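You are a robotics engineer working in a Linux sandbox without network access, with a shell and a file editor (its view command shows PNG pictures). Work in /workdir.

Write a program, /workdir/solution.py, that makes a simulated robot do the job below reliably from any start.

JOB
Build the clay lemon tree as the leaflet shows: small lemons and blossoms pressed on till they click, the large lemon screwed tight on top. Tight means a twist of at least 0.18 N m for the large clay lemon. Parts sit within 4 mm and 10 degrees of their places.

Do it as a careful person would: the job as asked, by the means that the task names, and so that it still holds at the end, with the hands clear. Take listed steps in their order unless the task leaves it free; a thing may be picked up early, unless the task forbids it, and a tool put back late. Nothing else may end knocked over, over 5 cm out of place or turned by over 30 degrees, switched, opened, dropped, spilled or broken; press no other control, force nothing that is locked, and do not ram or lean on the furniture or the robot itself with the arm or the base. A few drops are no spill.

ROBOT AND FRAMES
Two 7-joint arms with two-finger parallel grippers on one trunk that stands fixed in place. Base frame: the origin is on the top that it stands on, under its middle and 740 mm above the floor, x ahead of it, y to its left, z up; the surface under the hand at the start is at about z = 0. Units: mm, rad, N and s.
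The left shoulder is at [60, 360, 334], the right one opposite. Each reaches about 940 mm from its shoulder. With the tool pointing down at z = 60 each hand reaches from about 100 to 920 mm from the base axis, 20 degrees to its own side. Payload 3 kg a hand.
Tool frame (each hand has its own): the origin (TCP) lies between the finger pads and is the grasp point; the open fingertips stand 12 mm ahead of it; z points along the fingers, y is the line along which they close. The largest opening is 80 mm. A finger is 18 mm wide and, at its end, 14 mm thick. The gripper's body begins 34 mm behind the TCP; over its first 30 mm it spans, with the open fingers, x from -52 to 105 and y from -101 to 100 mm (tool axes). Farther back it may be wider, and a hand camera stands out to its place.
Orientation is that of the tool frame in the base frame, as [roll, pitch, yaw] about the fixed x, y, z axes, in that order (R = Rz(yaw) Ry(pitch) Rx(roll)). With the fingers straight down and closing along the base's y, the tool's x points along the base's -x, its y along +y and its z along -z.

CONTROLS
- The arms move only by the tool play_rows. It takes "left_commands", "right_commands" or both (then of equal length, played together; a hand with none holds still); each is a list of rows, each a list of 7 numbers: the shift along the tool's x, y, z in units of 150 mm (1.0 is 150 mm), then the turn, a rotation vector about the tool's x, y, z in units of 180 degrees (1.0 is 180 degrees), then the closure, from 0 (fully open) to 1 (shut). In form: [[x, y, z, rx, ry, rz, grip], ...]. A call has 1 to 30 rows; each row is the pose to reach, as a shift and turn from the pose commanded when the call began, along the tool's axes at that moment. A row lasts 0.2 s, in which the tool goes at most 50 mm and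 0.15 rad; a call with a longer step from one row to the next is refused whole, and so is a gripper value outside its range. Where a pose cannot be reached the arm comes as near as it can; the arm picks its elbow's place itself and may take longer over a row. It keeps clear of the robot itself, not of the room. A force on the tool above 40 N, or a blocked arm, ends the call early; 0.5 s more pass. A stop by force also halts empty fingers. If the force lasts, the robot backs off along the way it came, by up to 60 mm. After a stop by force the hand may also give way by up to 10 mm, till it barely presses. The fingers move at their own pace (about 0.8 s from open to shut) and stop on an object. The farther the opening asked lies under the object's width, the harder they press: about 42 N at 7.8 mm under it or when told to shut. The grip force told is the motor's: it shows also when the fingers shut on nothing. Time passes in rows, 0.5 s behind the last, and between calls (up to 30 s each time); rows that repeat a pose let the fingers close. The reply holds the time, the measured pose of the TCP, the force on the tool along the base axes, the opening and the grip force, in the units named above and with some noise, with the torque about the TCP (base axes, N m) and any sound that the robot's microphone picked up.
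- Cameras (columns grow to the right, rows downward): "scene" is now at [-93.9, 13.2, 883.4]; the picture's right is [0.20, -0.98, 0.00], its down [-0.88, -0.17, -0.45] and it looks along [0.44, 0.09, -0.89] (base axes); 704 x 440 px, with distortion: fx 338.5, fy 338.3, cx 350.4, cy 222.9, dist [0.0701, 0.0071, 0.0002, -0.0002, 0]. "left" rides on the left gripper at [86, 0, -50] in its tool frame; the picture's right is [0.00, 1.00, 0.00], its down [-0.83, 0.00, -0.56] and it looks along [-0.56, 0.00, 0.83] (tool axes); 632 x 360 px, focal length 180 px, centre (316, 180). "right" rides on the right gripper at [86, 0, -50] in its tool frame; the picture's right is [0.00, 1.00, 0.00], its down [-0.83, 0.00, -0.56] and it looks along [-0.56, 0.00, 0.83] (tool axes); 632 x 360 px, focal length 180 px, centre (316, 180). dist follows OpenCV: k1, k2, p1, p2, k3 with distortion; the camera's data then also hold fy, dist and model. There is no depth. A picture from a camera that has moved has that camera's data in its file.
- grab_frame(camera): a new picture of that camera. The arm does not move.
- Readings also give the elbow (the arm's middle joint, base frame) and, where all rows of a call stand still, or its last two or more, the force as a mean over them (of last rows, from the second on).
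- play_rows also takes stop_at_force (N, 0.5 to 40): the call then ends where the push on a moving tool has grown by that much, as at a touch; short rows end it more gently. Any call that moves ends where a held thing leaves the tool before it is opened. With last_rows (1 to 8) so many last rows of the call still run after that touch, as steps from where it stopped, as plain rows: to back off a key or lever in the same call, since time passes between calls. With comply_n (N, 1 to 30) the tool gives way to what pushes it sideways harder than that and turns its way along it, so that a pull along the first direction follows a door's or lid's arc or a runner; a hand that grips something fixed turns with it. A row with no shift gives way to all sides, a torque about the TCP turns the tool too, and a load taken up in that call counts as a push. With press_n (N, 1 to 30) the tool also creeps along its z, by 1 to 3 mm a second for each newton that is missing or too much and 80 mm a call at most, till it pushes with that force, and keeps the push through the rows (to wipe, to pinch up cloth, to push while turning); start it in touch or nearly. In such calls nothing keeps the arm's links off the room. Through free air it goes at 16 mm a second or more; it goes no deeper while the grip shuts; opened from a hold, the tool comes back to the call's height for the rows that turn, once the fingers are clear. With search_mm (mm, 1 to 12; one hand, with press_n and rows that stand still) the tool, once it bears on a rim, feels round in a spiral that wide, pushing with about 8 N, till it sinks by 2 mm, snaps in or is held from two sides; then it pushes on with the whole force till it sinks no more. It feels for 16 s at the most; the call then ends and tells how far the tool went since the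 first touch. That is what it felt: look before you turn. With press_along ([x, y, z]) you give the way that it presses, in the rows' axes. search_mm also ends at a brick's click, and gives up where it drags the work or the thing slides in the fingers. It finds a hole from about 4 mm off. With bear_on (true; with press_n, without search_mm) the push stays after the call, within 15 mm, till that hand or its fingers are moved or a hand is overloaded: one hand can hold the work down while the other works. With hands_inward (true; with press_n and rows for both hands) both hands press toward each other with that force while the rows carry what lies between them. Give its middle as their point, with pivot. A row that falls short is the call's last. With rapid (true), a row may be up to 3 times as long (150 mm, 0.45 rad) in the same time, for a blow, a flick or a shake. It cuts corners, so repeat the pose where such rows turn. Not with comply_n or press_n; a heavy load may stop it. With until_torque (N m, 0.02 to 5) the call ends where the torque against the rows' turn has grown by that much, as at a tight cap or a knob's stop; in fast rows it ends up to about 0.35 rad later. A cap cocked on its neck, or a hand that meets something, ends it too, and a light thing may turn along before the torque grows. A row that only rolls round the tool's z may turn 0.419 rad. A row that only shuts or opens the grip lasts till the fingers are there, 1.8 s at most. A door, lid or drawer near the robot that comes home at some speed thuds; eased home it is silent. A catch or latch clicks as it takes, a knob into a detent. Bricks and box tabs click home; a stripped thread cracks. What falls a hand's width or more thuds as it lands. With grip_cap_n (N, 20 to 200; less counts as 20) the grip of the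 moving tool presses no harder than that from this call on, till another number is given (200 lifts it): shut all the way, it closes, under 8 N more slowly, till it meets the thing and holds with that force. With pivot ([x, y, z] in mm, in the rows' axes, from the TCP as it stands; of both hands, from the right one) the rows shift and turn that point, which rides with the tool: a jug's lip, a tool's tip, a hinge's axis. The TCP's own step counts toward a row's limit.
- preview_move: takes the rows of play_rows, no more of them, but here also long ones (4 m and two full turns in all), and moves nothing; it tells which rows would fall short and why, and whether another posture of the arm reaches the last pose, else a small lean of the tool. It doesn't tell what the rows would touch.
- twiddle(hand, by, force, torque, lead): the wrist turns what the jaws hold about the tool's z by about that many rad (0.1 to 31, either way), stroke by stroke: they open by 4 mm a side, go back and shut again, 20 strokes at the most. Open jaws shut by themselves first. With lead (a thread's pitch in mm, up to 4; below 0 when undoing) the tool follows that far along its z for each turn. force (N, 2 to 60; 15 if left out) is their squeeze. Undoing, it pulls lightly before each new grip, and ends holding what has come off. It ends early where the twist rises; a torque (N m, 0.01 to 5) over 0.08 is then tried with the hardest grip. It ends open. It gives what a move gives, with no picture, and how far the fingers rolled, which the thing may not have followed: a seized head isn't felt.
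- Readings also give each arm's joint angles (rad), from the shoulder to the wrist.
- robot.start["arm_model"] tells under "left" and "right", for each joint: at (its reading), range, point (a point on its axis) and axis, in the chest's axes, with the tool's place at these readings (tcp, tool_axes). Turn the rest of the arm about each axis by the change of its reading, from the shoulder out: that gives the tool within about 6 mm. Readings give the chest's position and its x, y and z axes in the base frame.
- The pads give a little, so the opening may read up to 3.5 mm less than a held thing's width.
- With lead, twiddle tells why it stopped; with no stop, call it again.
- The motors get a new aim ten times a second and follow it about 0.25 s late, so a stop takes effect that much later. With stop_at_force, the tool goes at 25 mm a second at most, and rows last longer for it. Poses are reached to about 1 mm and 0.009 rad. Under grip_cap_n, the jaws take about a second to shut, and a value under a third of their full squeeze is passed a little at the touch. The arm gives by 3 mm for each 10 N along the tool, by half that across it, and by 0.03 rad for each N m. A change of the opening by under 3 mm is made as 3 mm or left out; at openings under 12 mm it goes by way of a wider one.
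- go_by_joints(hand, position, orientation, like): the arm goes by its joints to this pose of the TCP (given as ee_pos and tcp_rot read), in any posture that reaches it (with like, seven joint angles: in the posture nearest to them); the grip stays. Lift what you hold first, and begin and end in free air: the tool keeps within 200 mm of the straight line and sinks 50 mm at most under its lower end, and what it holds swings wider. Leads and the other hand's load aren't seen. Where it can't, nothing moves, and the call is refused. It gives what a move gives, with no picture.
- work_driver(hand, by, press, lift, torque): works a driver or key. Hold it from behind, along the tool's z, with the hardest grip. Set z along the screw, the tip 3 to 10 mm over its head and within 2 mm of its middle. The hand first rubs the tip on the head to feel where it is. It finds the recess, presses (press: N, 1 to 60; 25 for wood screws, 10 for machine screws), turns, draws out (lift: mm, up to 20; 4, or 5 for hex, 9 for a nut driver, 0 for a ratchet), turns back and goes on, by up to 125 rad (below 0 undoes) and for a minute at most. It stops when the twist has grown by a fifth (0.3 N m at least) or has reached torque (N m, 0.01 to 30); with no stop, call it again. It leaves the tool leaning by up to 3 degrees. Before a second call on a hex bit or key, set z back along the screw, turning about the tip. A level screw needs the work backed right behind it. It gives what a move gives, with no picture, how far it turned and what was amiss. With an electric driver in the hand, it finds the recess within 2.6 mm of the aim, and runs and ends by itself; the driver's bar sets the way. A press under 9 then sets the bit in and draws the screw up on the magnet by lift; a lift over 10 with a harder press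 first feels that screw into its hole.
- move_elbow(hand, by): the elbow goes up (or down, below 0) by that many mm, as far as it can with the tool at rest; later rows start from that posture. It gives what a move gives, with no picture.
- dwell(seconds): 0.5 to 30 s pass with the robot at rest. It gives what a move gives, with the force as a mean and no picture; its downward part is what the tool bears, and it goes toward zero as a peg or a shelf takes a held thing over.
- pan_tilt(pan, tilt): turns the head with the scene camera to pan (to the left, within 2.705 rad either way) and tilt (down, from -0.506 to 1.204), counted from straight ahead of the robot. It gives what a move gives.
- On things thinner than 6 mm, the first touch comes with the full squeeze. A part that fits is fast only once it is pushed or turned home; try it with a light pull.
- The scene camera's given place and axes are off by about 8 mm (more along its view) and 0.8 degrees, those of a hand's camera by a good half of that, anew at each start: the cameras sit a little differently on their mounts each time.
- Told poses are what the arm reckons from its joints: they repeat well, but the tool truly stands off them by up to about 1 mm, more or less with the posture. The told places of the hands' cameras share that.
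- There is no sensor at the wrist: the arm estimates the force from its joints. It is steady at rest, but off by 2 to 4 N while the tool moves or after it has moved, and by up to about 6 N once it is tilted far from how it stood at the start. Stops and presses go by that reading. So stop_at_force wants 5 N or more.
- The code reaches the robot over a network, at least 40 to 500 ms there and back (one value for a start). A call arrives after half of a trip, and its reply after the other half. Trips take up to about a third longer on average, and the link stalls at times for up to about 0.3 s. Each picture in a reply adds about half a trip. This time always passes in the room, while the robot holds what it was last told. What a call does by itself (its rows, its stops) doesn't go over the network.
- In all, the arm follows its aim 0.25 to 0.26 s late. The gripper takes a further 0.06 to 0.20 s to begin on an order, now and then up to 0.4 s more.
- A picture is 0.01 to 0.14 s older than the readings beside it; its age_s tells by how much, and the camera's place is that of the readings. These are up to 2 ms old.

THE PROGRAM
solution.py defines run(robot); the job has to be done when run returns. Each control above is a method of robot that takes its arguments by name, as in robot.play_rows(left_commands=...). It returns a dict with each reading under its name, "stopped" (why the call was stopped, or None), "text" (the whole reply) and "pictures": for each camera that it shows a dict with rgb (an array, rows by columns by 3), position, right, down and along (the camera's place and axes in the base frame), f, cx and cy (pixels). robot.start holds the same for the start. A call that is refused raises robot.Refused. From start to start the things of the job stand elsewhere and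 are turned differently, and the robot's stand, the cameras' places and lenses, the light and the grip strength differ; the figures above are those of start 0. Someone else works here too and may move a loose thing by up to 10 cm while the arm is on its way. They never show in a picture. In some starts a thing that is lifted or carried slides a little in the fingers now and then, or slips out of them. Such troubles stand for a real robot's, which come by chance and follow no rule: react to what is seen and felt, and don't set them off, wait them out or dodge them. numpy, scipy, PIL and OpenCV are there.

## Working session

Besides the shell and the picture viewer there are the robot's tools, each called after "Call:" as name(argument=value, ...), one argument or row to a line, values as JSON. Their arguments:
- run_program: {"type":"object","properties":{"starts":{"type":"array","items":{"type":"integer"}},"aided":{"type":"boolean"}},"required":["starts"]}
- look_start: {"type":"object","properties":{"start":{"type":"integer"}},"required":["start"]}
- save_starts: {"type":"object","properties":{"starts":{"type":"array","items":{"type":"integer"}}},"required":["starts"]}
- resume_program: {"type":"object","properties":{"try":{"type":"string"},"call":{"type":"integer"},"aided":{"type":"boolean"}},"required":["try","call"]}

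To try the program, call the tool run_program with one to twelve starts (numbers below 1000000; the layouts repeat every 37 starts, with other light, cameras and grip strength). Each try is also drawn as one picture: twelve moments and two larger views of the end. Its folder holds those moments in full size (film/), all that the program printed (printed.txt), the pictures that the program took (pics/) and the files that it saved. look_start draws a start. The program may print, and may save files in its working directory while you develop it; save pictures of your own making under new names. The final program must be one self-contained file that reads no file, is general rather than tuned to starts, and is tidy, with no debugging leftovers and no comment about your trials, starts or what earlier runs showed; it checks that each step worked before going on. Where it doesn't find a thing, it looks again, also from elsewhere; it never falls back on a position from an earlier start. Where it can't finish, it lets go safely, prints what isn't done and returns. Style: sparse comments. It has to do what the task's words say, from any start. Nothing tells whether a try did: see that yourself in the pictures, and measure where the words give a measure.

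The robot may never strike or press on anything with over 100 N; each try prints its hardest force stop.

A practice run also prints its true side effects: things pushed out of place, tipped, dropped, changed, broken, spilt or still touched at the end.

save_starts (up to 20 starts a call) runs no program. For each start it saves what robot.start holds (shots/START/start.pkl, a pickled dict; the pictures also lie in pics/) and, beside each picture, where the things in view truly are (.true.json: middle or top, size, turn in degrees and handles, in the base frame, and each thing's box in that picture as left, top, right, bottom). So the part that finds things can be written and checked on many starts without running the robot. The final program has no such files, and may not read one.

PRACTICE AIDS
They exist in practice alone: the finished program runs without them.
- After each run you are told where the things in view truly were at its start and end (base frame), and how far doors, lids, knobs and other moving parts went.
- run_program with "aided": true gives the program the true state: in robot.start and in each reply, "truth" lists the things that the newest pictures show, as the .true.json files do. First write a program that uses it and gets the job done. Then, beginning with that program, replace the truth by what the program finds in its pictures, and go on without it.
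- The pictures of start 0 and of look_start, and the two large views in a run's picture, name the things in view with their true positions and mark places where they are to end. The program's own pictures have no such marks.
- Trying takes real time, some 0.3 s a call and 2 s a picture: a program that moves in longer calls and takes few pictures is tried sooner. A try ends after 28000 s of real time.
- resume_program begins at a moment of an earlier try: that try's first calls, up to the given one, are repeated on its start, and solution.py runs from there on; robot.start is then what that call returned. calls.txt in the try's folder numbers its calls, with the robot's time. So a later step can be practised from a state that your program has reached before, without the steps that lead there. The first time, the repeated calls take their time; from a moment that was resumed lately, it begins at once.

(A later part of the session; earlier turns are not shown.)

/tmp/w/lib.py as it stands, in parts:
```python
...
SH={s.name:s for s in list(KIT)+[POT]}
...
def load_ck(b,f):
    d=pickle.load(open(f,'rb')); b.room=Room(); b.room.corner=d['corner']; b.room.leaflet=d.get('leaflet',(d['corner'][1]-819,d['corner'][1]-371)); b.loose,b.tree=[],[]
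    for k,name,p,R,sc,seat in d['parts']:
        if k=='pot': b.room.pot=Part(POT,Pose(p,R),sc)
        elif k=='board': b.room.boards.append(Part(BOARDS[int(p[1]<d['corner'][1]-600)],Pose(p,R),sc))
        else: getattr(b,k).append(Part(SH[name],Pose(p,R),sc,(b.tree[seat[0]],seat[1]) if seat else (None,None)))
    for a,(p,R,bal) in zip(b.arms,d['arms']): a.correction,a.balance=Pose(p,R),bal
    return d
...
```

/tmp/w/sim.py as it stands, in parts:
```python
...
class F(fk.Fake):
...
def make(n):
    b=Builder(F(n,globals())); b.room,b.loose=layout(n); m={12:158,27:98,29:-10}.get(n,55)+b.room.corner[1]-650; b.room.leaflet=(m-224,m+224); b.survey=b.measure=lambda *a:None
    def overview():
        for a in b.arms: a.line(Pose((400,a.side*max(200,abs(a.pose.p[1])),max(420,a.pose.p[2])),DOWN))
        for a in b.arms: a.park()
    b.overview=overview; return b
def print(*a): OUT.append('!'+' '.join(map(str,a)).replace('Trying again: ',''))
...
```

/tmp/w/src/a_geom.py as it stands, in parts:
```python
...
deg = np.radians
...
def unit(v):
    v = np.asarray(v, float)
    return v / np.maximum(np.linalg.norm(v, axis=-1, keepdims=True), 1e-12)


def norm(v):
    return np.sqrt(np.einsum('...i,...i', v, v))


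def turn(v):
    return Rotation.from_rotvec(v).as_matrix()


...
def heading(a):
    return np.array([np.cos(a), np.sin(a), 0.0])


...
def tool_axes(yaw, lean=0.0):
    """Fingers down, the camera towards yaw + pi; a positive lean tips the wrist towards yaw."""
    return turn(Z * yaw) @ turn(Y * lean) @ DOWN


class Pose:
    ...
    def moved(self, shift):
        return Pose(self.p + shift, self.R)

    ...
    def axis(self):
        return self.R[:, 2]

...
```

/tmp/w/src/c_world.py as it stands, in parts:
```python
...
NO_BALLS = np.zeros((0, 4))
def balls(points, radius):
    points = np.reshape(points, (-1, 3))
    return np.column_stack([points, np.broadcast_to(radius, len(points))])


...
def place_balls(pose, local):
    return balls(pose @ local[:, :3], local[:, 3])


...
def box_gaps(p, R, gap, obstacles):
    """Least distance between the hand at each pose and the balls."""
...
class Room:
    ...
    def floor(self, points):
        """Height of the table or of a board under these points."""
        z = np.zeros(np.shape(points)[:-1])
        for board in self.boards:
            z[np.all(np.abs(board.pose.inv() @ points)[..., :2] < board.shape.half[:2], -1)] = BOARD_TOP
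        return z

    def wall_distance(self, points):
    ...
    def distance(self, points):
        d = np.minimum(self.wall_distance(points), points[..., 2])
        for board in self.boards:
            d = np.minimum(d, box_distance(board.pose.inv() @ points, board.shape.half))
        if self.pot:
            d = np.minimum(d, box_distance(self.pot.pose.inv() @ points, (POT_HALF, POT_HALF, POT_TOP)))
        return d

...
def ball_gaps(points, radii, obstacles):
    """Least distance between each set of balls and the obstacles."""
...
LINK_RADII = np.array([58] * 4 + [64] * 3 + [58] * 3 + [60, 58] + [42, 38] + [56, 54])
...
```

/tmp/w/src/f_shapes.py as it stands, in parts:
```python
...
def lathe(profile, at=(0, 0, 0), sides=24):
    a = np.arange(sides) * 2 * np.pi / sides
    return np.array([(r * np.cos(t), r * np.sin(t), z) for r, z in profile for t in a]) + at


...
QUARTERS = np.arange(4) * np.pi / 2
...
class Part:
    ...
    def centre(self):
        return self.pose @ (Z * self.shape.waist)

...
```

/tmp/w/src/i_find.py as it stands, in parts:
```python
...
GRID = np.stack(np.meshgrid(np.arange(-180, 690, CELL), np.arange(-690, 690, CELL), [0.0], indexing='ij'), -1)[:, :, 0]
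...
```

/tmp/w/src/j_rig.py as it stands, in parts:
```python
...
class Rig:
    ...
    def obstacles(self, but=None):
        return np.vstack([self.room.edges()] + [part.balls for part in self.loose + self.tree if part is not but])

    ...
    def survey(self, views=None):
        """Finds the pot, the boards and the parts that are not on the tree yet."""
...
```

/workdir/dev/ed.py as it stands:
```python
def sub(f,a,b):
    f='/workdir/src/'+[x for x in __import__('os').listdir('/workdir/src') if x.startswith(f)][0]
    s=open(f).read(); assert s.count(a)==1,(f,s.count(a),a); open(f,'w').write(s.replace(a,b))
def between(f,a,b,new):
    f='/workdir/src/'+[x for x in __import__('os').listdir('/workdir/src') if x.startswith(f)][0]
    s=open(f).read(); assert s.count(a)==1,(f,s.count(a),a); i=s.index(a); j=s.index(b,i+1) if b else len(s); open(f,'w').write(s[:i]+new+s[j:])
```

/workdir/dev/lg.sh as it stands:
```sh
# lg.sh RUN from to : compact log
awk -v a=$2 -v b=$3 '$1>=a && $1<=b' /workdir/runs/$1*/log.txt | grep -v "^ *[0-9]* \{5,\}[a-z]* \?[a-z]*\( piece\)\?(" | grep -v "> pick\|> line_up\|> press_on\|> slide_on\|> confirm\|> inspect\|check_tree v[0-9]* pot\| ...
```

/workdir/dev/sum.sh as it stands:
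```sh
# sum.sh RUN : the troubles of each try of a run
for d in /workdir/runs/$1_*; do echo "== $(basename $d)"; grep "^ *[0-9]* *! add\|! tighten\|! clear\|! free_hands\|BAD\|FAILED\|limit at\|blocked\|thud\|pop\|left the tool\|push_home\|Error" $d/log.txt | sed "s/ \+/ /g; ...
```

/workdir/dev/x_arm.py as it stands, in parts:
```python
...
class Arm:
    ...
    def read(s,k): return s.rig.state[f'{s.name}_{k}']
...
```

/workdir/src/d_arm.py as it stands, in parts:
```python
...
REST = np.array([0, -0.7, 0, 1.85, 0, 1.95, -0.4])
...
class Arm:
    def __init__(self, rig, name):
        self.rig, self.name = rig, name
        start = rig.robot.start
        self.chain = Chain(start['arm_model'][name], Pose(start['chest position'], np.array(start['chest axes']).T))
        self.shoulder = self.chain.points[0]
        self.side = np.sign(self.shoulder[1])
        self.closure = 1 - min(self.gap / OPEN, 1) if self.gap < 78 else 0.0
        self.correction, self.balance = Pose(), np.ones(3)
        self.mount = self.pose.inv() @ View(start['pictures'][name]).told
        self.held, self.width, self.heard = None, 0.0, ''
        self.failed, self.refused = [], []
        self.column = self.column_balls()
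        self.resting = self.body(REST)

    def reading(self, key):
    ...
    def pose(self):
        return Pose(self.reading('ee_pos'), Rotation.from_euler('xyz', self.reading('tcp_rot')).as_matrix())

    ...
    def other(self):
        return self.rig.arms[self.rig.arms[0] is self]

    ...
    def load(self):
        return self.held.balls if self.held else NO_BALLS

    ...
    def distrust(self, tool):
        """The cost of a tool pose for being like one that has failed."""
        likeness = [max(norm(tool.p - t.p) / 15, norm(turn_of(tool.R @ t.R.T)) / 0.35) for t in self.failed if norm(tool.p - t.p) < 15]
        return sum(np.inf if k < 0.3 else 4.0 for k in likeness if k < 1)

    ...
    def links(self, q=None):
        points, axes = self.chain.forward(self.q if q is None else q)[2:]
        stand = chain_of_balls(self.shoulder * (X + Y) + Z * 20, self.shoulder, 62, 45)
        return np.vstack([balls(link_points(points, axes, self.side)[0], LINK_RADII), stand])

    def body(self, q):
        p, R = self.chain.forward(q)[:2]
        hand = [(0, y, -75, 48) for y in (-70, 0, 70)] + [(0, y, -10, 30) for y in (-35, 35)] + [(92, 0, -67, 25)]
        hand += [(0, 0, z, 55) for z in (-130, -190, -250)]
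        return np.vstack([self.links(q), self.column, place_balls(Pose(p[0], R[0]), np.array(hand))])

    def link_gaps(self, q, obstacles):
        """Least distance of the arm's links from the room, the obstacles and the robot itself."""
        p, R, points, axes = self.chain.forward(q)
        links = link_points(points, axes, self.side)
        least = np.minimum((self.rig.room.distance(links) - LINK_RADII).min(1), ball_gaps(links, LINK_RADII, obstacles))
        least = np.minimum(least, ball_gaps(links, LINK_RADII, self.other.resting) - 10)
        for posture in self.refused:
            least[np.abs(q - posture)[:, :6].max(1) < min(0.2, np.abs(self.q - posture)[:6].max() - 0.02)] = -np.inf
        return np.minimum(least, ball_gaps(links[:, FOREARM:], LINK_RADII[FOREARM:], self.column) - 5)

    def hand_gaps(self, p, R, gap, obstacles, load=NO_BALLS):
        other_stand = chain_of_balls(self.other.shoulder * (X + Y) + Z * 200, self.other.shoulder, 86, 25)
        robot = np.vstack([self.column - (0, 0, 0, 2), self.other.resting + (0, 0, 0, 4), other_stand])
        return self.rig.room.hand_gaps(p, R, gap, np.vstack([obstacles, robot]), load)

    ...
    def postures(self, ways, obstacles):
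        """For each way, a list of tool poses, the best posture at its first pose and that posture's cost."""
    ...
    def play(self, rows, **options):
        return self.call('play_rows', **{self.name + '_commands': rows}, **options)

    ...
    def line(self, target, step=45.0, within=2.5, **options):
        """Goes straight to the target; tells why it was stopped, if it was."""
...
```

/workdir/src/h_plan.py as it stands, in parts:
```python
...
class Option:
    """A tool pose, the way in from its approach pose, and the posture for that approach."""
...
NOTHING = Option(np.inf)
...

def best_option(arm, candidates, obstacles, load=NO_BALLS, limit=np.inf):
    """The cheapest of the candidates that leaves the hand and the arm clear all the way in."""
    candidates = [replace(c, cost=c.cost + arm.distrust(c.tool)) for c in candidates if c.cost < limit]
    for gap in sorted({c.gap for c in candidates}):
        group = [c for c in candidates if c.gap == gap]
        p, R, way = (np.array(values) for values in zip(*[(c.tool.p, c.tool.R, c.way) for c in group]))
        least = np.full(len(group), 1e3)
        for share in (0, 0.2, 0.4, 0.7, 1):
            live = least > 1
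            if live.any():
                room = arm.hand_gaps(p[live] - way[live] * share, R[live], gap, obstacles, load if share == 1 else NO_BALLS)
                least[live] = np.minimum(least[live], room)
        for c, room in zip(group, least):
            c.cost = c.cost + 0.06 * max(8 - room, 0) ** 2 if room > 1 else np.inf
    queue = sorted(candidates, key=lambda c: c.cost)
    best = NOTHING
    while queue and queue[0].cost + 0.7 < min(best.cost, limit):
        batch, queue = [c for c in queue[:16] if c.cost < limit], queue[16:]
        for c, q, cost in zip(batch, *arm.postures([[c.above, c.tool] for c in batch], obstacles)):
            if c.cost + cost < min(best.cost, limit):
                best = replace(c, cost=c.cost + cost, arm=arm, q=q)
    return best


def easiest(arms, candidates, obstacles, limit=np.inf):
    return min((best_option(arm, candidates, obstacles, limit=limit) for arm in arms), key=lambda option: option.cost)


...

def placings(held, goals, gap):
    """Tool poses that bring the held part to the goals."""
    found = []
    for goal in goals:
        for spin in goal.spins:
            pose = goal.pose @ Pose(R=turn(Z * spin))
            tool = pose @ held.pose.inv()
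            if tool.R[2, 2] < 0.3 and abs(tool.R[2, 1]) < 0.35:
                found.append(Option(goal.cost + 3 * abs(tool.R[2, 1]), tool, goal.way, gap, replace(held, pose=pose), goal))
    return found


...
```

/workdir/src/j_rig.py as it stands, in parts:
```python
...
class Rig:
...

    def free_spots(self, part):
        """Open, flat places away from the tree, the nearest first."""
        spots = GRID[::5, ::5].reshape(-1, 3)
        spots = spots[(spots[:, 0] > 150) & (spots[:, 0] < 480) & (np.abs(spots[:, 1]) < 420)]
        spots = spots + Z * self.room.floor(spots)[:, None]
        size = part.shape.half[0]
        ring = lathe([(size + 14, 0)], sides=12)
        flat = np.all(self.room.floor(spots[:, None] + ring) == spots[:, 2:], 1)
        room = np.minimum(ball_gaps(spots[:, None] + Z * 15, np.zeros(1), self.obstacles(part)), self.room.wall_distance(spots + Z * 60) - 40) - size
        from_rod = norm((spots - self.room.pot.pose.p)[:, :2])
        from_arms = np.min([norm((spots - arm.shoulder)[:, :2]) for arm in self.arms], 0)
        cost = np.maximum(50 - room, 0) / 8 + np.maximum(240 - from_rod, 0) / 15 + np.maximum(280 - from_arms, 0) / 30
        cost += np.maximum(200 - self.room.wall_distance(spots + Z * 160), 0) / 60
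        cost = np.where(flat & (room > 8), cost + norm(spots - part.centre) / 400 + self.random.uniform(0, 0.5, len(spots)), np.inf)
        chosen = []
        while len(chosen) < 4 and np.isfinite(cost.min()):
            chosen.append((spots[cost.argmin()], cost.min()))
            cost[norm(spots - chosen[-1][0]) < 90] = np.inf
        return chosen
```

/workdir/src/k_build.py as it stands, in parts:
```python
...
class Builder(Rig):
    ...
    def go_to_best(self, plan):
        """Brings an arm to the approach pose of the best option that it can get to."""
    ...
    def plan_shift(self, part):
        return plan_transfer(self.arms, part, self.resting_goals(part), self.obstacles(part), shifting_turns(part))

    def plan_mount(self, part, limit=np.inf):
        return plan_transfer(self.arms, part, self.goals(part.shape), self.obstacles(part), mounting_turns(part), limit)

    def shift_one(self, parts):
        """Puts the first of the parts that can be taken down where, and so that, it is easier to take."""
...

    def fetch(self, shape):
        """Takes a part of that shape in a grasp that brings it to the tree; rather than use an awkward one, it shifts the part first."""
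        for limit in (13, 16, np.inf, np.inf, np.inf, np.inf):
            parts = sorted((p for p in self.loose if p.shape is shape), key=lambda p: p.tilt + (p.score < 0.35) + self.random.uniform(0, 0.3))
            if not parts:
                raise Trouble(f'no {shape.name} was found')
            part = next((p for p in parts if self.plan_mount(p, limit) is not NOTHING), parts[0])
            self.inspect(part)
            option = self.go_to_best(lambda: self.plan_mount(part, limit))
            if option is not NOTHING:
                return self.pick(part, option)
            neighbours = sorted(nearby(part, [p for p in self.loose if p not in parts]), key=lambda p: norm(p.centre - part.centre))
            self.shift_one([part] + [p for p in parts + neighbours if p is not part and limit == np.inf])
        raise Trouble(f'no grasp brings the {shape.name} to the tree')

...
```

```bash
cd /workdir; cat > /tmp/rs.py <<'E'
__name__='x'; exec(open('/workdir/dev/sim.py').read()); import builtins; P=builtins.print
def odd_grasps(part, random, count=3000):
    points, found = part.pose @ part.shape.points, []
    for yaw, lean, roll, side, back, margin in random.uniform((0, -1.1, -0.45, -8, 0, 4), (2 * np.pi, 1.1, 0.45, 8, 8, 12), (count, 6)):
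        R = tool_axes(yaw, lean) @ turn(X * roll)
        local = points @ R
        middle = (local.min(0) + local.max(0)) / 2 + (side, 0, -back)
        width = float(np.round(np.ptp(local[:, 1])))
        way = -50 * unit(Z - R[:, 1] * R[2, 1])
        found.append(Option(6 * abs(R[2, 1]) + (side ** 2 + back ** 2) / 20, Pose(R @ middle, R), way, 3*np.ceil((width + margin)/3), part, width=width, leeway=0.4 * width))
    return found
for n in (4,14,31):
    b=make(n); b.overview(); shape=SH[load_ck(b,f'/tmp/dbg{n}.pkl')['shape']]
    p=[p for p in b.loose if p.shape is shape][0]; obs=np.vstack([b.obstacles(p),p.balls-(0,0,0,4)])
    g=odd_grasps(p,b.random,20000); t=time.time(); a=b.arms[0]
    least=np.full(len(g),1e3); ROB=np.vstack([k.column for k in b.arms])-(0,0,0,2); parts=np.zeros((len(g),3))
    for gap in {c.gap for c in g}:
        i=[k for k,c in enumerate(g) if c.gap==gap]; pp,R,w=(np.array(v) for v in zip(*[(g[k].tool.p,g[k].tool.R,g[k].way) for k in i]))
        for s in (0,.4,1): least[i]=np.minimum(least[i],a.hand_gaps(pp-w*s,R,gap,obs))
        parts[i]=np.column_stack([b.room.hand_gaps(pp,R,gap,balls(Z*2e3,0)),box_gaps(pp,R,gap,ROB),box_gaps(pp,R,gap,b.obstacles(p))])
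    P(n,p.centre.round(),(least>1).sum(),(least>3).sum(),round(time.time()-t,1))
    for k in np.argsort(-least)[:6]:
        c=g[k]; q,cost=a.postures([[c.above,c.tool]],obs)
        P('  ',least[k].round(1),parts[k].round(),'tcp',(c.tool.p-p.centre).round(),'z',c.tool.axis.round(2),'y',c.tool.R[:,1].round(2),'w',c.width,c.gap,'post',cost.round(1))
E
python /tmp/rs.py
```

```text
4 [ 152. -279.   15.] 1 0 8.0
   2.0 [ 2.  8. 12.] tcp [7. 0. 4.] z [-0.41 -0.24 -0.88] y [ 0.58 -0.81 -0.05] w 29.0 36.0 post [0.7]
   -0.0 [-0.  6. 12.] tcp [ 6. -3.  7.] z [-0.5  -0.15 -0.85] y [ 0.58 -0.79 -0.21] w 29.0 42.0 post [0.8]
   -0.3 [ 2.  6. -0.] tcp [10.  3.  3.] z [-0.36 -0.21 -0.91] y [ 0.43 -0.9   0.04] w 28.0 36.0 post [0.7]
   -0.5 [-0.  7.  4.] tcp [8. 4. 4.] z [-0.2  -0.42 -0.88] y [ 0.78 -0.61  0.12] w 30.0 36.0 post [0.6]
   -0.6 [0. 6. 9.] tcp [ 6. -2.  8.] z [-0.34 -0.72 -0.61] y [-0.9   0.43  0.  ] w 28.0 39.0 post [1.6]
   -0.6 [-1.  8.  7.] tcp [7. 0. 2.] z [-0.41 -0.25 -0.88] y [ 0.54 -0.84 -0.02] w 29.0 36.0 post [0.7]
14 [ 164. -304.   13.] 0 0 7.5
   -3.4 [-3.  8.  5.] tcp [12. -1.  3.] z [-0.45 -0.17 -0.88] y [ 0.42 -0.9  -0.04] w 28.0 36.0 post [0.8]
   -3.5 [-3.  6.  1.] tcp [ 8. -3.  8.] z [-0.59 -0.55 -0.59] y [-0.71  0.7   0.06] w 26.0 36.0 post [0.7]
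   -3.6 [-4.  3. 13.] tcp [13. -5.  1.] z [-0.46  0.09 -0.88] y [-0.22 -0.98  0.02] w 28.0 39.0 post [1.4]
   -3.6 [-3.  2.  7.] tcp [ 9. -3.  2.] z [-0.46 -0.06 -0.89] y [ 0.35 -0.93 -0.12] w 28.0 39.0 post [1.2]
   -3.7 [-1.  2.  8.] tcp [ 5. -4.  9.] z [-0.63 -0.49 -0.6 ] y [-0.61  0.79 -0.  ] w 27.0 39.0 post [0.7]
   -4.6 [-5.  8.  7.] tcp [ 5. -3.  9.] z [-0.72 -0.39 -0.57] y [-0.43  0.9  -0.07] w 29.0 39.0 post [0.6]
31 [ 163. -323.   15.] 0 0 6.4
   -4.8 [-5.  6.  0.] tcp [5. 2. 4.] z [-0.83 -0.27 -0.48] y [-0.32  0.95  0.01] w 33.0 39.0 post [0.6]
   -4.8 [-5.  2.  1.] tcp [6. 1. 1.] z [-0.85 -0.08 -0.52] y [-0.1   0.99  0.02] w 32.0 45.0 post [0.6]
   -5.3 [-5.  2.  0.] tcp [ 6.  1. -0.] z [-0.84 -0.08 -0.54] y [-0.11  0.99  0.02] w 32.0 45.0 post [0.6]
   -5.4 [-5.  3.  2.] tcp [4. 1. 3.] z [-0.85 -0.18 -0.5 ] y [-0.21  0.98 -0.01] w 32.0 42.0 post [0.6]
   -5.6 [-6.  9.  1.] tcp [7. 2. 3.] z [-0.83 -0.29 -0.48] y [-0.33  0.94 -0.01] w 33.0 45.0 post [0.6]
   -5.7 [-6.  8. -1.] tcp [ 7.  3. -1.] z [-0.78 -0.32 -0.54] y [-0.41  0.91  0.07] w 34.0 42.0 post [0.6]
```

```bash
cd /workdir; python - <<'E'
exec(open('/workdir/dev/ed.py').read())
sub('h','''def placings(held, goals, gap):''','''def shoves(part, stroke):
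    """Poses of the shut fingers beside the part, from which they push it along the stroke."""
    points, ahead = part.pose @ part.shape.points, unit(stroke)
    middle, side = (points.min(0) + points.max(0)) / 2, np.cross(Z, ahead)
    behind = ((middle - points) @ ahead).max()
    found = []
    for quarter, askew, lean in itertools.product(QUARTERS, deg([0, 20, -20]), deg([0, 20, -20, 35, -35])):
        R = tool_axes(np.arctan2(ahead[1], ahead[0]) + quarter + askew, lean)
        for back, aside, height in itertools.product((16, 26), (0, 7, -7), (4, 12)):
            p = (middle - ahead * (behind + back) + side * aside) * (X + Y) + Z * (points[:, 2].min() + height + 12 * np.cos(lean) + 9 * abs(np.sin(lean)))
            cost = 3 * abs(askew) + abs(lean) + abs(aside) / 5 + height / 12
            found.append(Option(cost, Pose(p, R), -50 * Z, part=replace(part, pose=part.pose.moved(stroke))))
    return found


def placings(held, goals, gap):''')
between('j','    def free_spots(self, part):',None,'''    def crowding(self, spots, part):
        """The cost of having the part at each of the spots."""
        room = np.minimum(ball_gaps(spots[:, None] + Z * 15, np.zeros(1), self.obstacles(part)), self.room.wall_distance(spots + Z * 60) - 40)
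        room -= part.shape.half[0]
        from_rod = norm((spots - self.room.pot.pose.p)[:, :2])
        from_arms = np.min([norm((spots - arm.shoulder)[:, :2]) for arm in self.arms], 0)
        cost = np.maximum(50 - room, 0) / 8 + np.maximum(240 - from_rod, 0) / 15 + np.maximum(280 - from_arms, 0) / 30
        cost += np.maximum(200 - self.room.wall_distance(spots + Z * 160), 0) / 60
        return np.where((room > 8) & (spots[:, 0] > self.room.corner[0] + 120), cost, np.inf)

    def free_spots(self, part):
        """Open, flat places away from the tree, the nearest first."""
        spots = GRID[::5, ::5].reshape(-1, 3)
        spots = spots[(spots[:, 0] > 150) & (spots[:, 0] < 480) & (np.abs(spots[:, 1]) < 420)]
        spots = spots + Z * self.room.floor(spots)[:, None]
        ring = lathe([(part.shape.half[0] + 14, 0)], sides=12)
        flat = np.all(self.room.floor(spots[:, None] + ring) == spots[:, 2:], 1)
        cost = np.where(flat, self.crowding(spots, part) + norm(spots - part.centre) / 400 + self.random.uniform(0, 0.5, len(spots)), np.inf)
        chosen = []
        while len(chosen) < 4 and np.isfinite(cost.min()):
            chosen.append((spots[cost.argmin()], cost.min()))
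            cost[norm(spots - chosen[-1][0]) < 90] = np.inf
        return chosen
''')
sub('k','''    def fetch(self, shape):''','''    def plan_shove(self, part):
        """The easiest push that brings the part to a more open place and meets nothing on the way."""
        obstacles, cover, candidates = self.obstacles(part), part.balls + (0, 0, 3, 0), []
        for bearing, length in itertools.product(np.arange(36) * np.pi / 18, (55, 85)):
            stroke = heading(bearing) * length
            path = cover[:, :3] + np.linspace(0 * stroke, stroke, 12)[:, None]
            room = np.minimum((self.room.distance(path) - cover[:, 3]).min(1), ball_gaps(path, cover[:, 3], obstacles))
            cost = self.crowding((part.centre + stroke)[None] * (X + Y), part)[0]
            if room.min() > min(room[0], 2) - 3 and np.isfinite(cost):
                options = shoves(part, stroke)
                p, R = np.array([o.tool.p for o in options]), np.array([o.tool.R for o in options])
                gaps = np.min([self.arms[0].hand_gaps(p + stroke * k, R, 0, np.vstack([obstacles, self.arms[1].column])) for k in (0.25, 0.5, 0.75, 1)], 0)
                candidates += [replace(o, cost=o.cost + 2 * cost) for o, gap in zip(options, gaps) if gap > 1]
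        return easiest(self.arms, candidates, self.obstacles())

    def shove(self, part):
        """Pushes a part that cannot be grasped out of its corner."""
        option = self.go_to_best(lambda: self.plan_shove(part))
        if option is not NOTHING:
            arm = option.arm
            if not arm.line(option.tool, 10, stop_at_force=8):
                arm.line(option.tool.moved(option.part.pose.p - part.pose.p), 4, stop_at_force=10)
                part.pose = option.part.pose
            arm.line(arm.pose.moved(Z * 50), 16)
            self.survey()

    def fetch(self, shape):''')
sub('k','''            self.shift_one([part] + [p for p in parts + neighbours if p is not part and limit == np.inf])
''','''            if limit < np.inf:
                self.shift_one([part])
            elif not self.shift_one([part] + [p for p in parts + neighbours if p is not part]):
                self.shove(part)
''')
sub('k',"for limit in (13, 16, np.inf, np.inf, np.inf, np.inf):","for limit in (13, 16) + (np.inf,) * 6:")
E
cat > /tmp/sh.py <<'E'
__name__='x'; exec(open('/workdir/dev/sim.py').read()); import builtins; P=builtins.print
for n in (4,14,31):
    b=make(n); b.overview(); shape=SH[load_ck(b,f'/tmp/dbg{n}.pkl')['shape']]
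    p=[p for p in b.loose if p.shape is shape][0]; t=time.time(); c=b.plan_shove(p)
    P(n,p.centre.round(),round(time.time()-t),c.cost)
    if c is not NOTHING:
        P('  ',c.arm.name,'tcp',(c.tool.p-p.centre).round(),'z',c.tool.axis.round(2),'y',c.tool.R[:,1].round(2),'to',c.part.centre.round()); p.pose=c.part.pose; P('  then',b.plan_shift(p).cost,b.plan_mount(p).cost)
E
python /tmp/sh.py
```

```text
4 [ 152. -279.   15.] 13 inf
14 [ 164. -304.   13.] 12 inf
31 [ 163. -323.   15.] 13 inf
```

```bash
cd /workdir; cat > /tmp/sh2.py <<'E'
__name__='x'; exec(open('/workdir/dev/sim.py').read()); import builtins; P=builtins.print
for n in (4,14,31):
    b=self=make(n); b.overview(); shape=SH[load_ck(b,f'/tmp/dbg{n}.pkl')['shape']]
    part=[p for p in b.loose if p.shape is shape][0]; P(n,part.centre.round(),b.room.boards[1].pose.p,b.room.boards[1].pose.yaw)
    obstacles, cover= self.obstacles(part), part.balls + (0, 0, 3, 0)
    for bearing, length in itertools.product(np.arange(36) * np.pi / 18, (55,)):
        stroke = heading(bearing) * length
        path = cover[:, :3] + np.linspace(0 * stroke, stroke, 12)[:, None]
        room = np.minimum((self.room.distance(path) - cover[:, 3]).min(1), ball_gaps(path, cover[:, 3], obstacles))
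        cost = self.crowding((part.centre + stroke)[None] * (X + Y), part)[0]
        if room.min() > min(room[0], 2) - 3 and np.isfinite(cost) and (bearing<2.4 or bearing>4.4):
            options = shoves(part, stroke)
            p, R = np.array([o.tool.p for o in options]), np.array([o.tool.R for o in options])
            gaps = np.min([self.arms[0].hand_gaps(p + stroke * k, R, 0, np.vstack([obstacles, self.arms[1].column])) for k in (0.25, 0.5, 0.75, 1)], 0)
            G=np.column_stack([gaps,b.room.hand_gaps(p,R,0,balls(Z*2e3,0)),box_gaps(p,R,0,b.arms[1].column-(0,0,0,2)),box_gaps(p,R,0,obstacles),box_gaps(p,R,0,part.balls)]); k=G.min(1).argmax()
            P('  ',round(np.degrees(bearing)),room.min().round(),cost.round(1),'path/room/robot/obst/self',G[k].round(),(p[k]-part.centre).round(),R[k][:,2].round(1))
E
python /tmp/sh2.py
```

```text
4 [ 152. -279.   15.] [ 327.71854606 -206.48297892   -0.33782416] 1.6296726220962268e-06
   80 4.0 3.7 path/room/robot/obst/self [-6. -3. -8.  3.  6.] [  7. -32.  13.] [-0.3 -0.5 -0.8]
   90 5.0 3.9 path/room/robot/obst/self [-7. -3. -4.  8. 12.] [ 13. -41.  13.] [-0.6  0.  -0.8]
   100 5.0 4.0 path/room/robot/obst/self [-5. -3. -3.  0.  1.] [  4. -30.  13.] [-0.5 -0.3 -0.8]
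   110 5.0 4.3 path/room/robot/obst/self [-3. -3. -1.  0.  2.] [  9. -30.  13.] [-0.4 -0.4 -0.8]
   120 5.0 4.5 path/room/robot/obst/self [-3. -3. 16.  0. 14.] [ 32. -31.  13.] [-0.4 -0.4 -0.8]
   130 5.0 4.8 path/room/robot/obst/self [-1.  4.  6. 11.  5.] [ 31. -19.  12.] [-0.3 -0.2 -0.9]
   260 5.0 6.5 path/room/robot/obst/self [-6. -3. 48.  9. 15.] [20. 38. 13.] [-0.3 -0.5 -0.8]
   270 5.0 6.2 path/room/robot/obst/self [-6. -3. 40. -2. 13.] [ 6. 40. 13.] [-0.2 -0.5 -0.8]
   280 4.0 5.9 path/room/robot/obst/self [-4. -3. 29.  5. 13.] [-8. 39. 13.] [-0.5 -0.3 -0.8]
14 [ 164. -304.   13.] [ 328.5 -206.     0. ] 0.0
   90 3.0 4.3 path/room/robot/obst/self [-4. -4.  2. 24.  4.] [ 10. -34.  14.] [-0.6  0.  -0.8]
   100 3.0 4.5 path/room/robot/obst/self [-4. -4.  9. 11.  5.] [ 15. -33.  14.] [-0.6 -0.1 -0.8]
   110 3.0 4.8 path/room/robot/obst/self [-4. -4. 14.  6. 14.] [ 24. -40.  14.] [-0.5 -0.2 -0.8]
   120 3.0 5.0 path/room/robot/obst/self [-4. -4. 20. 14.  6.] [ 25. -27.  14.] [-0.6 -0.1 -0.8]
   130 3.0 5.3 path/room/robot/obst/self [-4. -4. 27. 14. 14.] [ 35. -31.  14.] [-0.5 -0.2 -0.8]
   260 3.0 6.6 path/room/robot/obst/self [-4. -4. 34.  5. 11.] [17. 36. 14.] [-0.6 -0.1 -0.8]
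   270 3.0 6.3 path/room/robot/obst/self [-4. -4. 22.  4.  3.] [10. 27. 14.] [-0.6  0.  -0.8]
   280 1.0 6.0 path/room/robot/obst/self [-4. -4. 19.  5.  3.] [ 5. 27. 14.] [-0.6 -0.1 -0.8]
31 [ 163. -323.   15.] [ 328.5 -206.     0. ] 0.0
   90 3.0 4.7 path/room/robot/obst/self [-6.  5. -0. 22.  2.] [  9. -32.  12.] [-0.6  0.  -0.8]
   100 3.0 5.0 path/room/robot/obst/self [-6.  5.  6.  3.  9.] [ 16. -40.  12.] [-0.6  0.1 -0.8]
   110 3.0 5.3 path/room/robot/obst/self [-5.  5. 14.  9. 10.] [ 23. -37.  12.] [-0.6  0.  -0.8]
   120 3.0 5.6 path/room/robot/obst/self [-4. -4. 14.  1. 12.] [ 30. -33.  12.] [-0.5 -0.3 -0.8]
   130 3.0 5.9 path/room/robot/obst/self [-4. -4. 23. 19. 10.] [ 36. -29.  12.] [-0.5 -0.2 -0.8]
   260 3.0 6.9 path/room/robot/obst/self [-6. -4. 24. 15.  9.] [16. 39. 12.] [-0.6 -0.1 -0.8]
   270 3.0 6.6 path/room/robot/obst/self [-6. -4. 18. -0. 12.] [ 9. 42. 12.] [-0.6  0.  -0.8]
   280 2.0 6.3 path/room/robot/obst/self [-6. -4. 10.  6.  2.] [ 3. 33. 12.] [-0.6 -0.1 -0.8]
   290 0.0 6.0 path/room/robot/obst/self [-5. -4. 13. 15. 10.] [-6. 43. 12.] [-0.4 -0.4 -0.8]
```

```bash
cd /workdir; cat > /tmp/sh3.py <<'E'
__name__='x'; exec(open('/workdir/dev/sim.py').read()); import builtins; P=builtins.print
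for n in (14,):
    b=self=make(n); b.overview(); shape=SH[load_ck(b,f'/tmp/dbg{n}.pkl')['shape']]
    part=[p for p in b.loose if p.shape is shape][0]; P(n,part.centre.round(),[(p.shape.name,p.centre.round()) for p in b.loose if p.centre[1]<0])
    obstacles= self.obstacles(part); stroke=Y*55; a=b.arms[0]
    for yaw,lean,dx in itertools.product((0,180),(-35,-27,-20,20,27,35),(0,8)):
        R=tool_axes(deg(yaw),deg(lean))[None]; p=((part.centre+(dx,-36,0))*(X+Y)+Z*27)[None]
        if R[0,0,2]>0: continue
        P(yaw,lean,dx,R[0][:,0].round(1),np.round([b.room.hand_gaps(p,R,0,balls(Z*2e3,0))[0],box_gaps(p,R,0,b.arms[1].column-(0,0,0,2))[0],box_gaps(p,R,0,b.arms[1].resting+(0,0,0,4))[0],box_gaps(p,R,0,obstacles)[0],box_gaps(p,R,0,part.balls)[0],a.hand_gaps(p,R,0,obstacles)[0],a.hand_gaps(p+stroke,R,0,obstacles)[0]]))
E
python /tmp/sh3.py
```

```text
14 [ 164. -304.   13.] [('small branch', array([ 453., -289.,   23.])), ('small lemon', array([ 209., -147.,   25.])), ('blossom', array([ 164., -304.,   13.])), ('small lemon', array([ 456., -135.,   25.])), ('small lemon', array([ 349., -372.,   15.])), ('small lemon', array([167., -43.,  15.]))]
0 20 0 [-0.9  0.   0.3] [ 13. -73. -79.  37.   7. -79. -36.]
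0 20 8 [-0.9  0.   0.3] [  8. -66. -72.  34.   7. -72. -33.]
0 27 0 [-0.9  0.   0.5] [ 13. -61. -67.  32.   8. -67. -30.]
0 27 8 [-0.9  0.   0.5] [ 10. -54. -60.  30.   7. -60. -26.]
0 35 0 [-0.8  0.   0.6] [ 12. -46. -52.  27.   8. -52. -20.]
0 35 8 [-0.8  0.   0.6] [ 11. -39. -45.  24.   6. -45. -16.]
180 -35 0 [ 0.8 -0.  -0.6] [ -3.  -8. -14.  27.   8. -14.  -6.]
180 -35 8 [ 0.8 -0.  -0.6] [-3. -0. -6. 24.  6. -6. -4.]
180 -27 0 [ 0.9 -0.  -0.5] [ 13. -18. -24.  32.   8. -24.  -5.]
180 -27 8 [ 0.9 -0.  -0.5] [ 10. -10. -16.  30.   7. -16.   2.]
180 -20 0 [ 0.9 -0.  -0.3] [ 13. -26. -32.  37.   7. -32. -11.]
180 -20 8 [ 0.9 -0.  -0.3] [  8. -18. -24.  34.   7. -24.  -5.]
```

```bash
cd /workdir; python - <<'E'
exec(open('/workdir/dev/ed.py').read())
sub('d',"        self.resting = self.body(REST)\n","        self.resting = self.body(REST)\n")
sub('d',"return np.vstack([self.links(q), self.column, place_balls(","return np.vstack([self.links(q), place_balls(")
sub('d',"ball_gaps(links, LINK_RADII, self.other.resting) - 10)","ball_gaps(links, LINK_RADII, np.vstack([self.other.resting, self.other.column])) - 10)")
sub('d',"robot = np.vstack([self.column - (0, 0, 0, 2), self.other.resting + (0, 0, 0, 4), other_stand])","robot = np.vstack([self.column, self.other.column, self.other.resting + (0, 0, 0, 6), other_stand + (0, 0, 0, 2)]) - (0, 0, 0, 2)")
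between('h',"def best_option(","        for c, room in zip(group, least):",'''def way_gaps(arm, options, way, obstacles, load=NO_BALLS):
    """Least clearance of the hand on its way to each of the options; the load counts only at the way's beginning."""
    p, R = np.array([c.tool.p for c in options]), np.array([c.tool.R for c in options])
    least = np.full(len(options), 1e3)
    for share in (0, 1, 0.2, 0.4, 0.7):
        live = least > 1
        if live.any():
            room = arm.hand_gaps((p - way * share)[live], R[live], options[0].gap, obstacles, load if share == 1 else NO_BALLS)
            least[live] = np.minimum(least[live], room)
    return least


def best_option(arm, candidates, obstacles, load=NO_BALLS, limit=np.inf):
    """The cheapest of the candidates that leaves the hand and the arm clear all the way in."""
    candidates = [replace(c, cost=c.cost + arm.distrust(c.tool)) for c in candidates if c.cost < limit]
    for gap in sorted({c.gap for c in candidates}):
        group = [c for c in candidates if c.gap == gap]
        least = way_gaps(arm, group, np.array([c.way for c in group]), obstacles, load)
''')
between('h','def shoves(part, stroke):','def placings(','''def shoves(part, stroke):
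    """Poses of the shut fingers beside the part, from which they push it along the stroke."""
    points, ahead = part.pose @ part.shape.points, unit(stroke)
    middle, side = (points.min(0) + points.max(0)) / 2, np.cross(Z, ahead)
    behind = middle * (X + Y) + ahead * ((points - middle) @ ahead).min() + Z * max(points[:, 2].min(), 0)
    pushed, found = replace(part, pose=part.pose.moved(stroke)), []
    for quarter, askew, lean in itertools.product(QUARTERS, deg([0, 20, -20]), deg([0, 20, -20, 30, -30, 37, -37])):
        R = tool_axes(np.arctan2(ahead[1], ahead[0]) + quarter + askew, lean)
        for back, aside, height in itertools.product((16, 24), (0, 6, -6, 11, -11), (4, 12, 17)):
            p = behind - ahead * back + side * aside + Z * (height + 12 * np.cos(lean) + 9 * abs(np.sin(lean)))
            found.append(Option(3 * abs(askew) + abs(lean) + aside ** 2 / 40 + height ** 2 / 100, Pose(p, R), -50 * Z, part=pushed))
    return found


def plan_shove(arms, part, strokes, obstacles):
    """The easiest of the strokes, each given with a cost, on which neither the part nor the hand meets anything."""
    cover, best = part.balls + (0, 0, 3, 0), NOTHING
    for cost, stroke in sorted(strokes, key=lambda s: s[0]):
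        path = cover[:, :3] + np.linspace(0 * stroke, stroke, 12)[:, None]
        room = np.minimum((arms[0].rig.room.distance(path) - cover[:, 3]).min(1), ball_gaps(path, cover[:, 3], obstacles))
        if cost + 2 < best.cost and room.min() > min(room[0], 2) - 3:
            options = shoves(part, stroke)
            options = [replace(o, cost=o.cost + cost) for o, gap in zip(options, way_gaps(arms[0], options, -stroke, obstacles)) if gap > 1]
            option = easiest(arms, options, np.vstack([obstacles, part.balls]), best.cost)
            best = option if option.cost < best.cost else best
    return best


''')
between('k','    def plan_shove(self, part):','        if option is not NOTHING:\n            arm = option.arm\n            if not arm.line(option.tool, 10, stop_at_force=8):\n                arm.line(option.tool.moved','''    def shove(self, part):
        """Pushes a part that cannot be grasped out of its corner."""
        strokes = np.array([heading(bearing) * length for bearing in deg(np.arange(0, 360, 10)) for length in (55, 85)])
        costs = 2 * self.crowding(part.centre * (X + Y) + strokes, part)
        option = self.go_to_best(lambda: plan_shove(self.arms, part, zip(costs, strokes), self.obstacles(part)))
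''')
E
cat > /tmp/sh.py <<'E'
__name__='x'; exec(open('/workdir/dev/sim.py').read()); import builtins; P=builtins.print
for n in (4,14,31):
    b=self=make(n); b.overview(); shape=SH[load_ck(b,f'/tmp/dbg{n}.pkl')['shape']]
    p=part=[p for p in b.loose if p.shape is shape][0]; t=time.time(); P('shift',b.plan_shift(p).cost,round(time.time()-t)); t=time.time()
    strokes = np.array([heading(bearing) * length for bearing in deg(np.arange(0, 360, 10)) for length in (55, 85)])
    costs = 2 * self.crowding(part.centre * (X + Y) + strokes, part); c=plan_shove(self.arms, part, zip(costs, strokes), self.obstacles(part))
    P(n,p.centre.round(),round(time.time()-t),c.cost)
    if c is not NOTHING:
        P('  ',c.arm.name,'tcp',(c.tool.p-p.centre).round(),'z',c.tool.axis.round(2),'y',c.tool.R[:,1].round(2),'to',c.part.centre.round()); p.pose=c.part.pose; P('  then',b.plan_shift(p).cost,b.plan_mount(p).cost)
E
python /tmp/sh.py
```

```text
shift 30.25121907462357 6
4 [ 152. -279.   15.] 4 12.966850628131102
   left tcp [ 25. -33.  13.] z [-0.32 -0.38 -0.87] y [ 0.77 -0.64  0.  ] to [ 110. -205.   15.]
  then 27.091174627979733 inf
shift inf 5
14 [ 164. -304.   13.] 3 13.818962794351847
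   left tcp [ 22. -39.  19.] z [-0.47 -0.17 -0.87] y [ 0.34 -0.94  0.  ] to [ 135. -224.   13.]
  then 24.00931381365733 inf
shift inf 10
31 [ 163. -323.   15.] 7 16.859267506285796
   left tcp [ 26. -34.  11.] z [-0.47 -0.17 -0.87] y [ 0.34 -0.94  0.  ] to [ 144. -272.   15.]
  then 12.780042695809907 inf
```

```bash
cd /workdir; awk '$1>=99 && $1<=432' runs/031_start1/log.txt | grep -v "genexpr\|small lemon(\|blossom(\|board(\|branch(" | sed "s/play_rows //; s/'//g; s/ \+/ /g; s/ ray [-0-9.]*//; s/ x([-0-9. ]*)//; s/ h-\?[0-9]* y-\?[0-9.]*//" | cut -c1-190 | head -60
```

```text
 99 ! confirm Trouble(the long trunk piece is not in its place)
 99 ! add Trouble(the long trunk piece is not in its place)
 99 > free_hands
 99 > survey
 141 fit locate_pot v36 pot(370.7 68.5 -1.3) t0 s0.71 d (5.6 0.8 0.0) rot (-0.1 0.1 -2.3)
 228 < survey v62 (-102.0 648.0 0.0) (-159 289) pot(370.7 68.5 -1.3) t0 s0.71 [(-2.6 -3.2 -3.3), (6.6 6.0 0.1)]
 228 long trunk piece(292.8 425.1 11.6) t94 s0.82
 228 large lemon(221.5 250.9 34.4) t99 s0.76
 228 short trunk piece(365.5 421.9 10.9) t94 s0.72
 228 > add long trunk piece 1
 228 > inspect long trunk piece(292.8 425.1 11.6) t94 s0.82
 236 < inspect v64 long trunk piece(293.3 425.7 10.6) t90 s0.73 err(-0.0 -0.5 0.4) dtilt 0
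 239 approach opt[right c7.8 (296 441 16) z(0.08 0.49 -0.87) g38 lean-60] 
 239 > pick long trunk piece(293.3 425.7 10.6) t90 s0.73 opt[right c7.8 (296 441 16) z(0.08 0.49 -0.87) g38 lean-60]
 241 fit pick v65 long trunk piece(298.7 461.3 10.6) t90 s0.00 d (-0.0 0.0 -0.0) rot (-0.0 -0.0 0.0)
 241 ! pick Trouble(the long trunk piece does not lie as it did)
 241 ! add Trouble(the long trunk piece does not lie as it did)
 241 > free_hands
 241 > survey
 283 fit locate_pot v77 pot(370.6 68.4 -1.3) t0 s0.71 d (-0.0 -0.1 -0.0) rot (-0.1 0.0 -0.0)
 368 < survey v102 (-102.0 648.0 0.0) (-159 289) pot(370.6 68.4 -1.3) t0 s0.71 [(-2.6 -3.2 -3.3), (6.6 6.0 0.1)]
 368 long trunk piece(233.8 416.2 13.2) t96 s0.78
 368 large lemon(221.5 251.0 34.1) t99 s0.76
 368 short trunk piece(365.6 422.3 10.8) t94 s0.75
 368 > add long trunk piece 1
 368 > inspect long trunk piece(233.8 416.2 13.2) t96 s0.78
 375 < inspect v104 long trunk piece(233.4 416.9 10.7) t90 s0.71 err(0.9 -0.5 0.3) dtilt 0
 375 > inspect long trunk piece(233.4 416.9 10.7) t90 s0.71
 381 < inspect v106 long trunk piece(233.6 416.8 10.7) t90 s0.69 err(0.7 -0.4 0.3) dtilt 0
 387 approach opt[left c19.8 (238 440 17) z(-0.15 -0.69 -0.71) g38 lean-45] 
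 387 > pick long trunk piece(233.6 416.8 10.7) t90 s0.69 opt[left c19.8 (238 440 17) z(-0.15 -0.69 -0.71) g38 lean-45]
 389 fit pick v107 long trunk piece(233.5 416.7 10.9) t91 s0.71 d (-0.1 -0.0 0.0) rot (-0.5 0.1 0.2)
 390 . l {stop_at_force: 8} (238.3 439.7 16.5) F (4 0 2) gap 38.5
 391 . l {grip_cap_n: 25} (238.8 439.5 16.6) F (3 -0 2) gap 21.1
 392 . l {stop_at_force: 25} (238.6 440.6 66.5) F (4 2 -1) gap 21.1
 392 > put_down left
 397 approach opt[left c6.2 (169 -15 27) z(-0.51 0.00 -0.86) g30 lean-46] 
 399 truth held err(0.4 -0.3 -0.2) dtilt -1
 399 fit check_hold v108 long trunk piece(168.4 -15.8 53.5) t15 s0.48 d (-1.8 -0.6 0.8) rot (0.0 0.1 0.1)
 400 . l {stop_at_force: 6} (169.3 -15.0 26.6) F (5 0 1) gap 21.1
 402 > inspect long trunk piece(169.6 -15.0 2.6) t15 s0.00
 411 < inspect v110 long trunk piece(168.6 -14.6 -0.0) t0 s0.75 err(0.4 -0.4 0.0) dtilt -0
 415 approach opt[right c2.7 (170 -13 20) z(-0.35 -0.61 -0.71) g38 lean45] 
 415 > pick long trunk piece(168.6 -14.6 -0.0) t0 s0.75 opt[right c2.7 (170 -13 20) z(-0.35 -0.61 -0.71) g38 lean45]
 417 fit pick v111 long trunk piece(168.9 -14.5 0.0) t1 s0.52 d (0.4 -0.1 0.0) rot (0.7 0.2 -0.1)
 418 . r {stop_at_force: 8} (169.9 -12.5 20.1) F (1 1 -1) gap 38.1
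 419 . r {grip_cap_n: 25} (169.8 -12.5 20.1) F (0 1 -1) gap 21.1
 420 . r {stop_at_force: 25} (169.4 -12.9 70.4) F (1 2 -3) gap 21.1
 420 > slide_on right
 420 > line_up right False
 423 approach opt[right c0.4 (373 71 124) z(-0.44 -0.57 -0.70) g30 lean46] 
 425 truth held err(0.6 -0.3 -0.5) dtilt 0
 425 fit check_hold v112 long trunk piece(369.2 67.5 227.9) t1 s0.37 d (-1.5 -1.6 4.7) rot (0.0 -0.0 0.0)
 425 fit check_tree v112 pot(370.6 68.3 -1.3) t0 s0.69 d (-0.0 -0.1 0.0) rot (0.0 -0.0 0.0)
 426 . r {stop_at_force: 10} (372.6 70.5 224.9) F (2 1 -1) gap 21.1
 427 . r {stop_at_force: 6} (372.4 70.7 124.0) F (1 -0 -2) gap 21.1
 429 > confirm right
 431 fit check_tree v113 pot(370.6 68.0 -1.3) t0 s0.76 d (0.0 -0.2 0.0) rot (0.0 0.0 -0.1)
 431 fit confirm v113 long trunk piece(370.6 68.0 58.6) t0 s0.14 d (0.1 -0.1 -0.0) rot (0.3 0.3 -0.0)
```

```bash
cd /workdir; grep -h "! add" runs/028_start1/log.txt runs/02[67]*/log.txt | cut -c1-120 | head -12; cat > /tmp/tr.py <<'E'
exec(open('/workdir/dev/lib.py').read())
run=sys.argv[1]; last={}
for f in sorted(glob.glob(run+'/v/*.pkl')):
    d=pickle.load(open(f,'rb')); tr=d.get('truth') or []; tr=tr['things'] if isinstance(tr,dict) else tr
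    for t in tr:
        if sys.argv[2] in t['name']:
            k=(tuple(t['centre']),t['yaw'])
            if k not in last: print(f[-7:-4],d['hand'],np.round(d['tool'][0]),t['name'],k)
            last[k]=1
E
python /tmp/tr.py runs/031_start1 pot;  python /tmp/tr.py runs/031_start1 "long trunk" | head; sed -n '88,108p' runs/031_start1/calls.txt | cut -c1-150
```

```text
 320 ! add TypeError("can't multiply sequence by non-int of type 'numpy.bool'")
 298 ! add Trouble('the small lemon cannot be brought to its place in this grasp')
 814 ! add Trouble('the small lemon did not click')
 470 ! add Trouble('move stopped: stopped (left hand): the held thing left the tool; the commanded pose is now the measu
 762 ! add Trouble('the large lemon cannot be brought to its place in this grasp')
000 right [ 331. -268.  298.] majolica pot ((365.0, 68.0, 100.0), 174.0)
016 right [372.  70. 244.] majolica pot ((371.0, 69.0, 100.0), 172.0)
000 right [ 331. -268.  298.] long trunk piece ((296.0, 443.0, 11.0), -9.0)
000 right [ 331. -268.  298.] long trunk piece ((217.0, 324.0, 27.0), -91.0)
015 right [366.  70. 243.] long trunk piece ((366.0, 69.0, 241.0), -43.0)
016 right [372.  70. 244.] long trunk piece ((371.0, 69.0, 78.0), -50.0)
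065 right [296. 441.  66.] long trunk piece ((238.0, 434.0, 11.0), -12.0)
108 left [170. -15.  77.] long trunk piece ((166.0, -15.0, 70.0), 164.0)
109 left [197. -15.  86.] long trunk piece ((169.0, -15.0, 18.0), 165.0)
112 right [372.  71. 243.] long trunk piece ((371.0, 69.0, 242.0), 157.0)
113 right [372.  71. 244.] long trunk piece ((371.0, 68.0, 114.0), 154.0)
113 right [372.  71. 244.] long trunk piece ((371.0, 69.0, 78.0), -51.0)
88 176.9 s grab_frame
89 178.9 s go_by_joints
90 179.8 s play_rows
91 179.9 s grab_frame
92 184.1 s go_by_joints
93 184.9 s play_rows
94 185.0 s grab_frame
95 187.1 s go_by_joints
96 187.9 s play_rows
97 188.0 s grab_frame
98 192.2 s go_by_joints
99 193.0 s play_rows
100 193.1 s grab_frame
101 194.5 s play_rows
102 197.7 s go_by_joints
103 198.5 s play_rows
104 198.6 s grab_frame
105 199.9 s go_by_joints
106 200.8 s play_rows
107 200.9 s grab_frame
108 204.4 s go_by_joints
```

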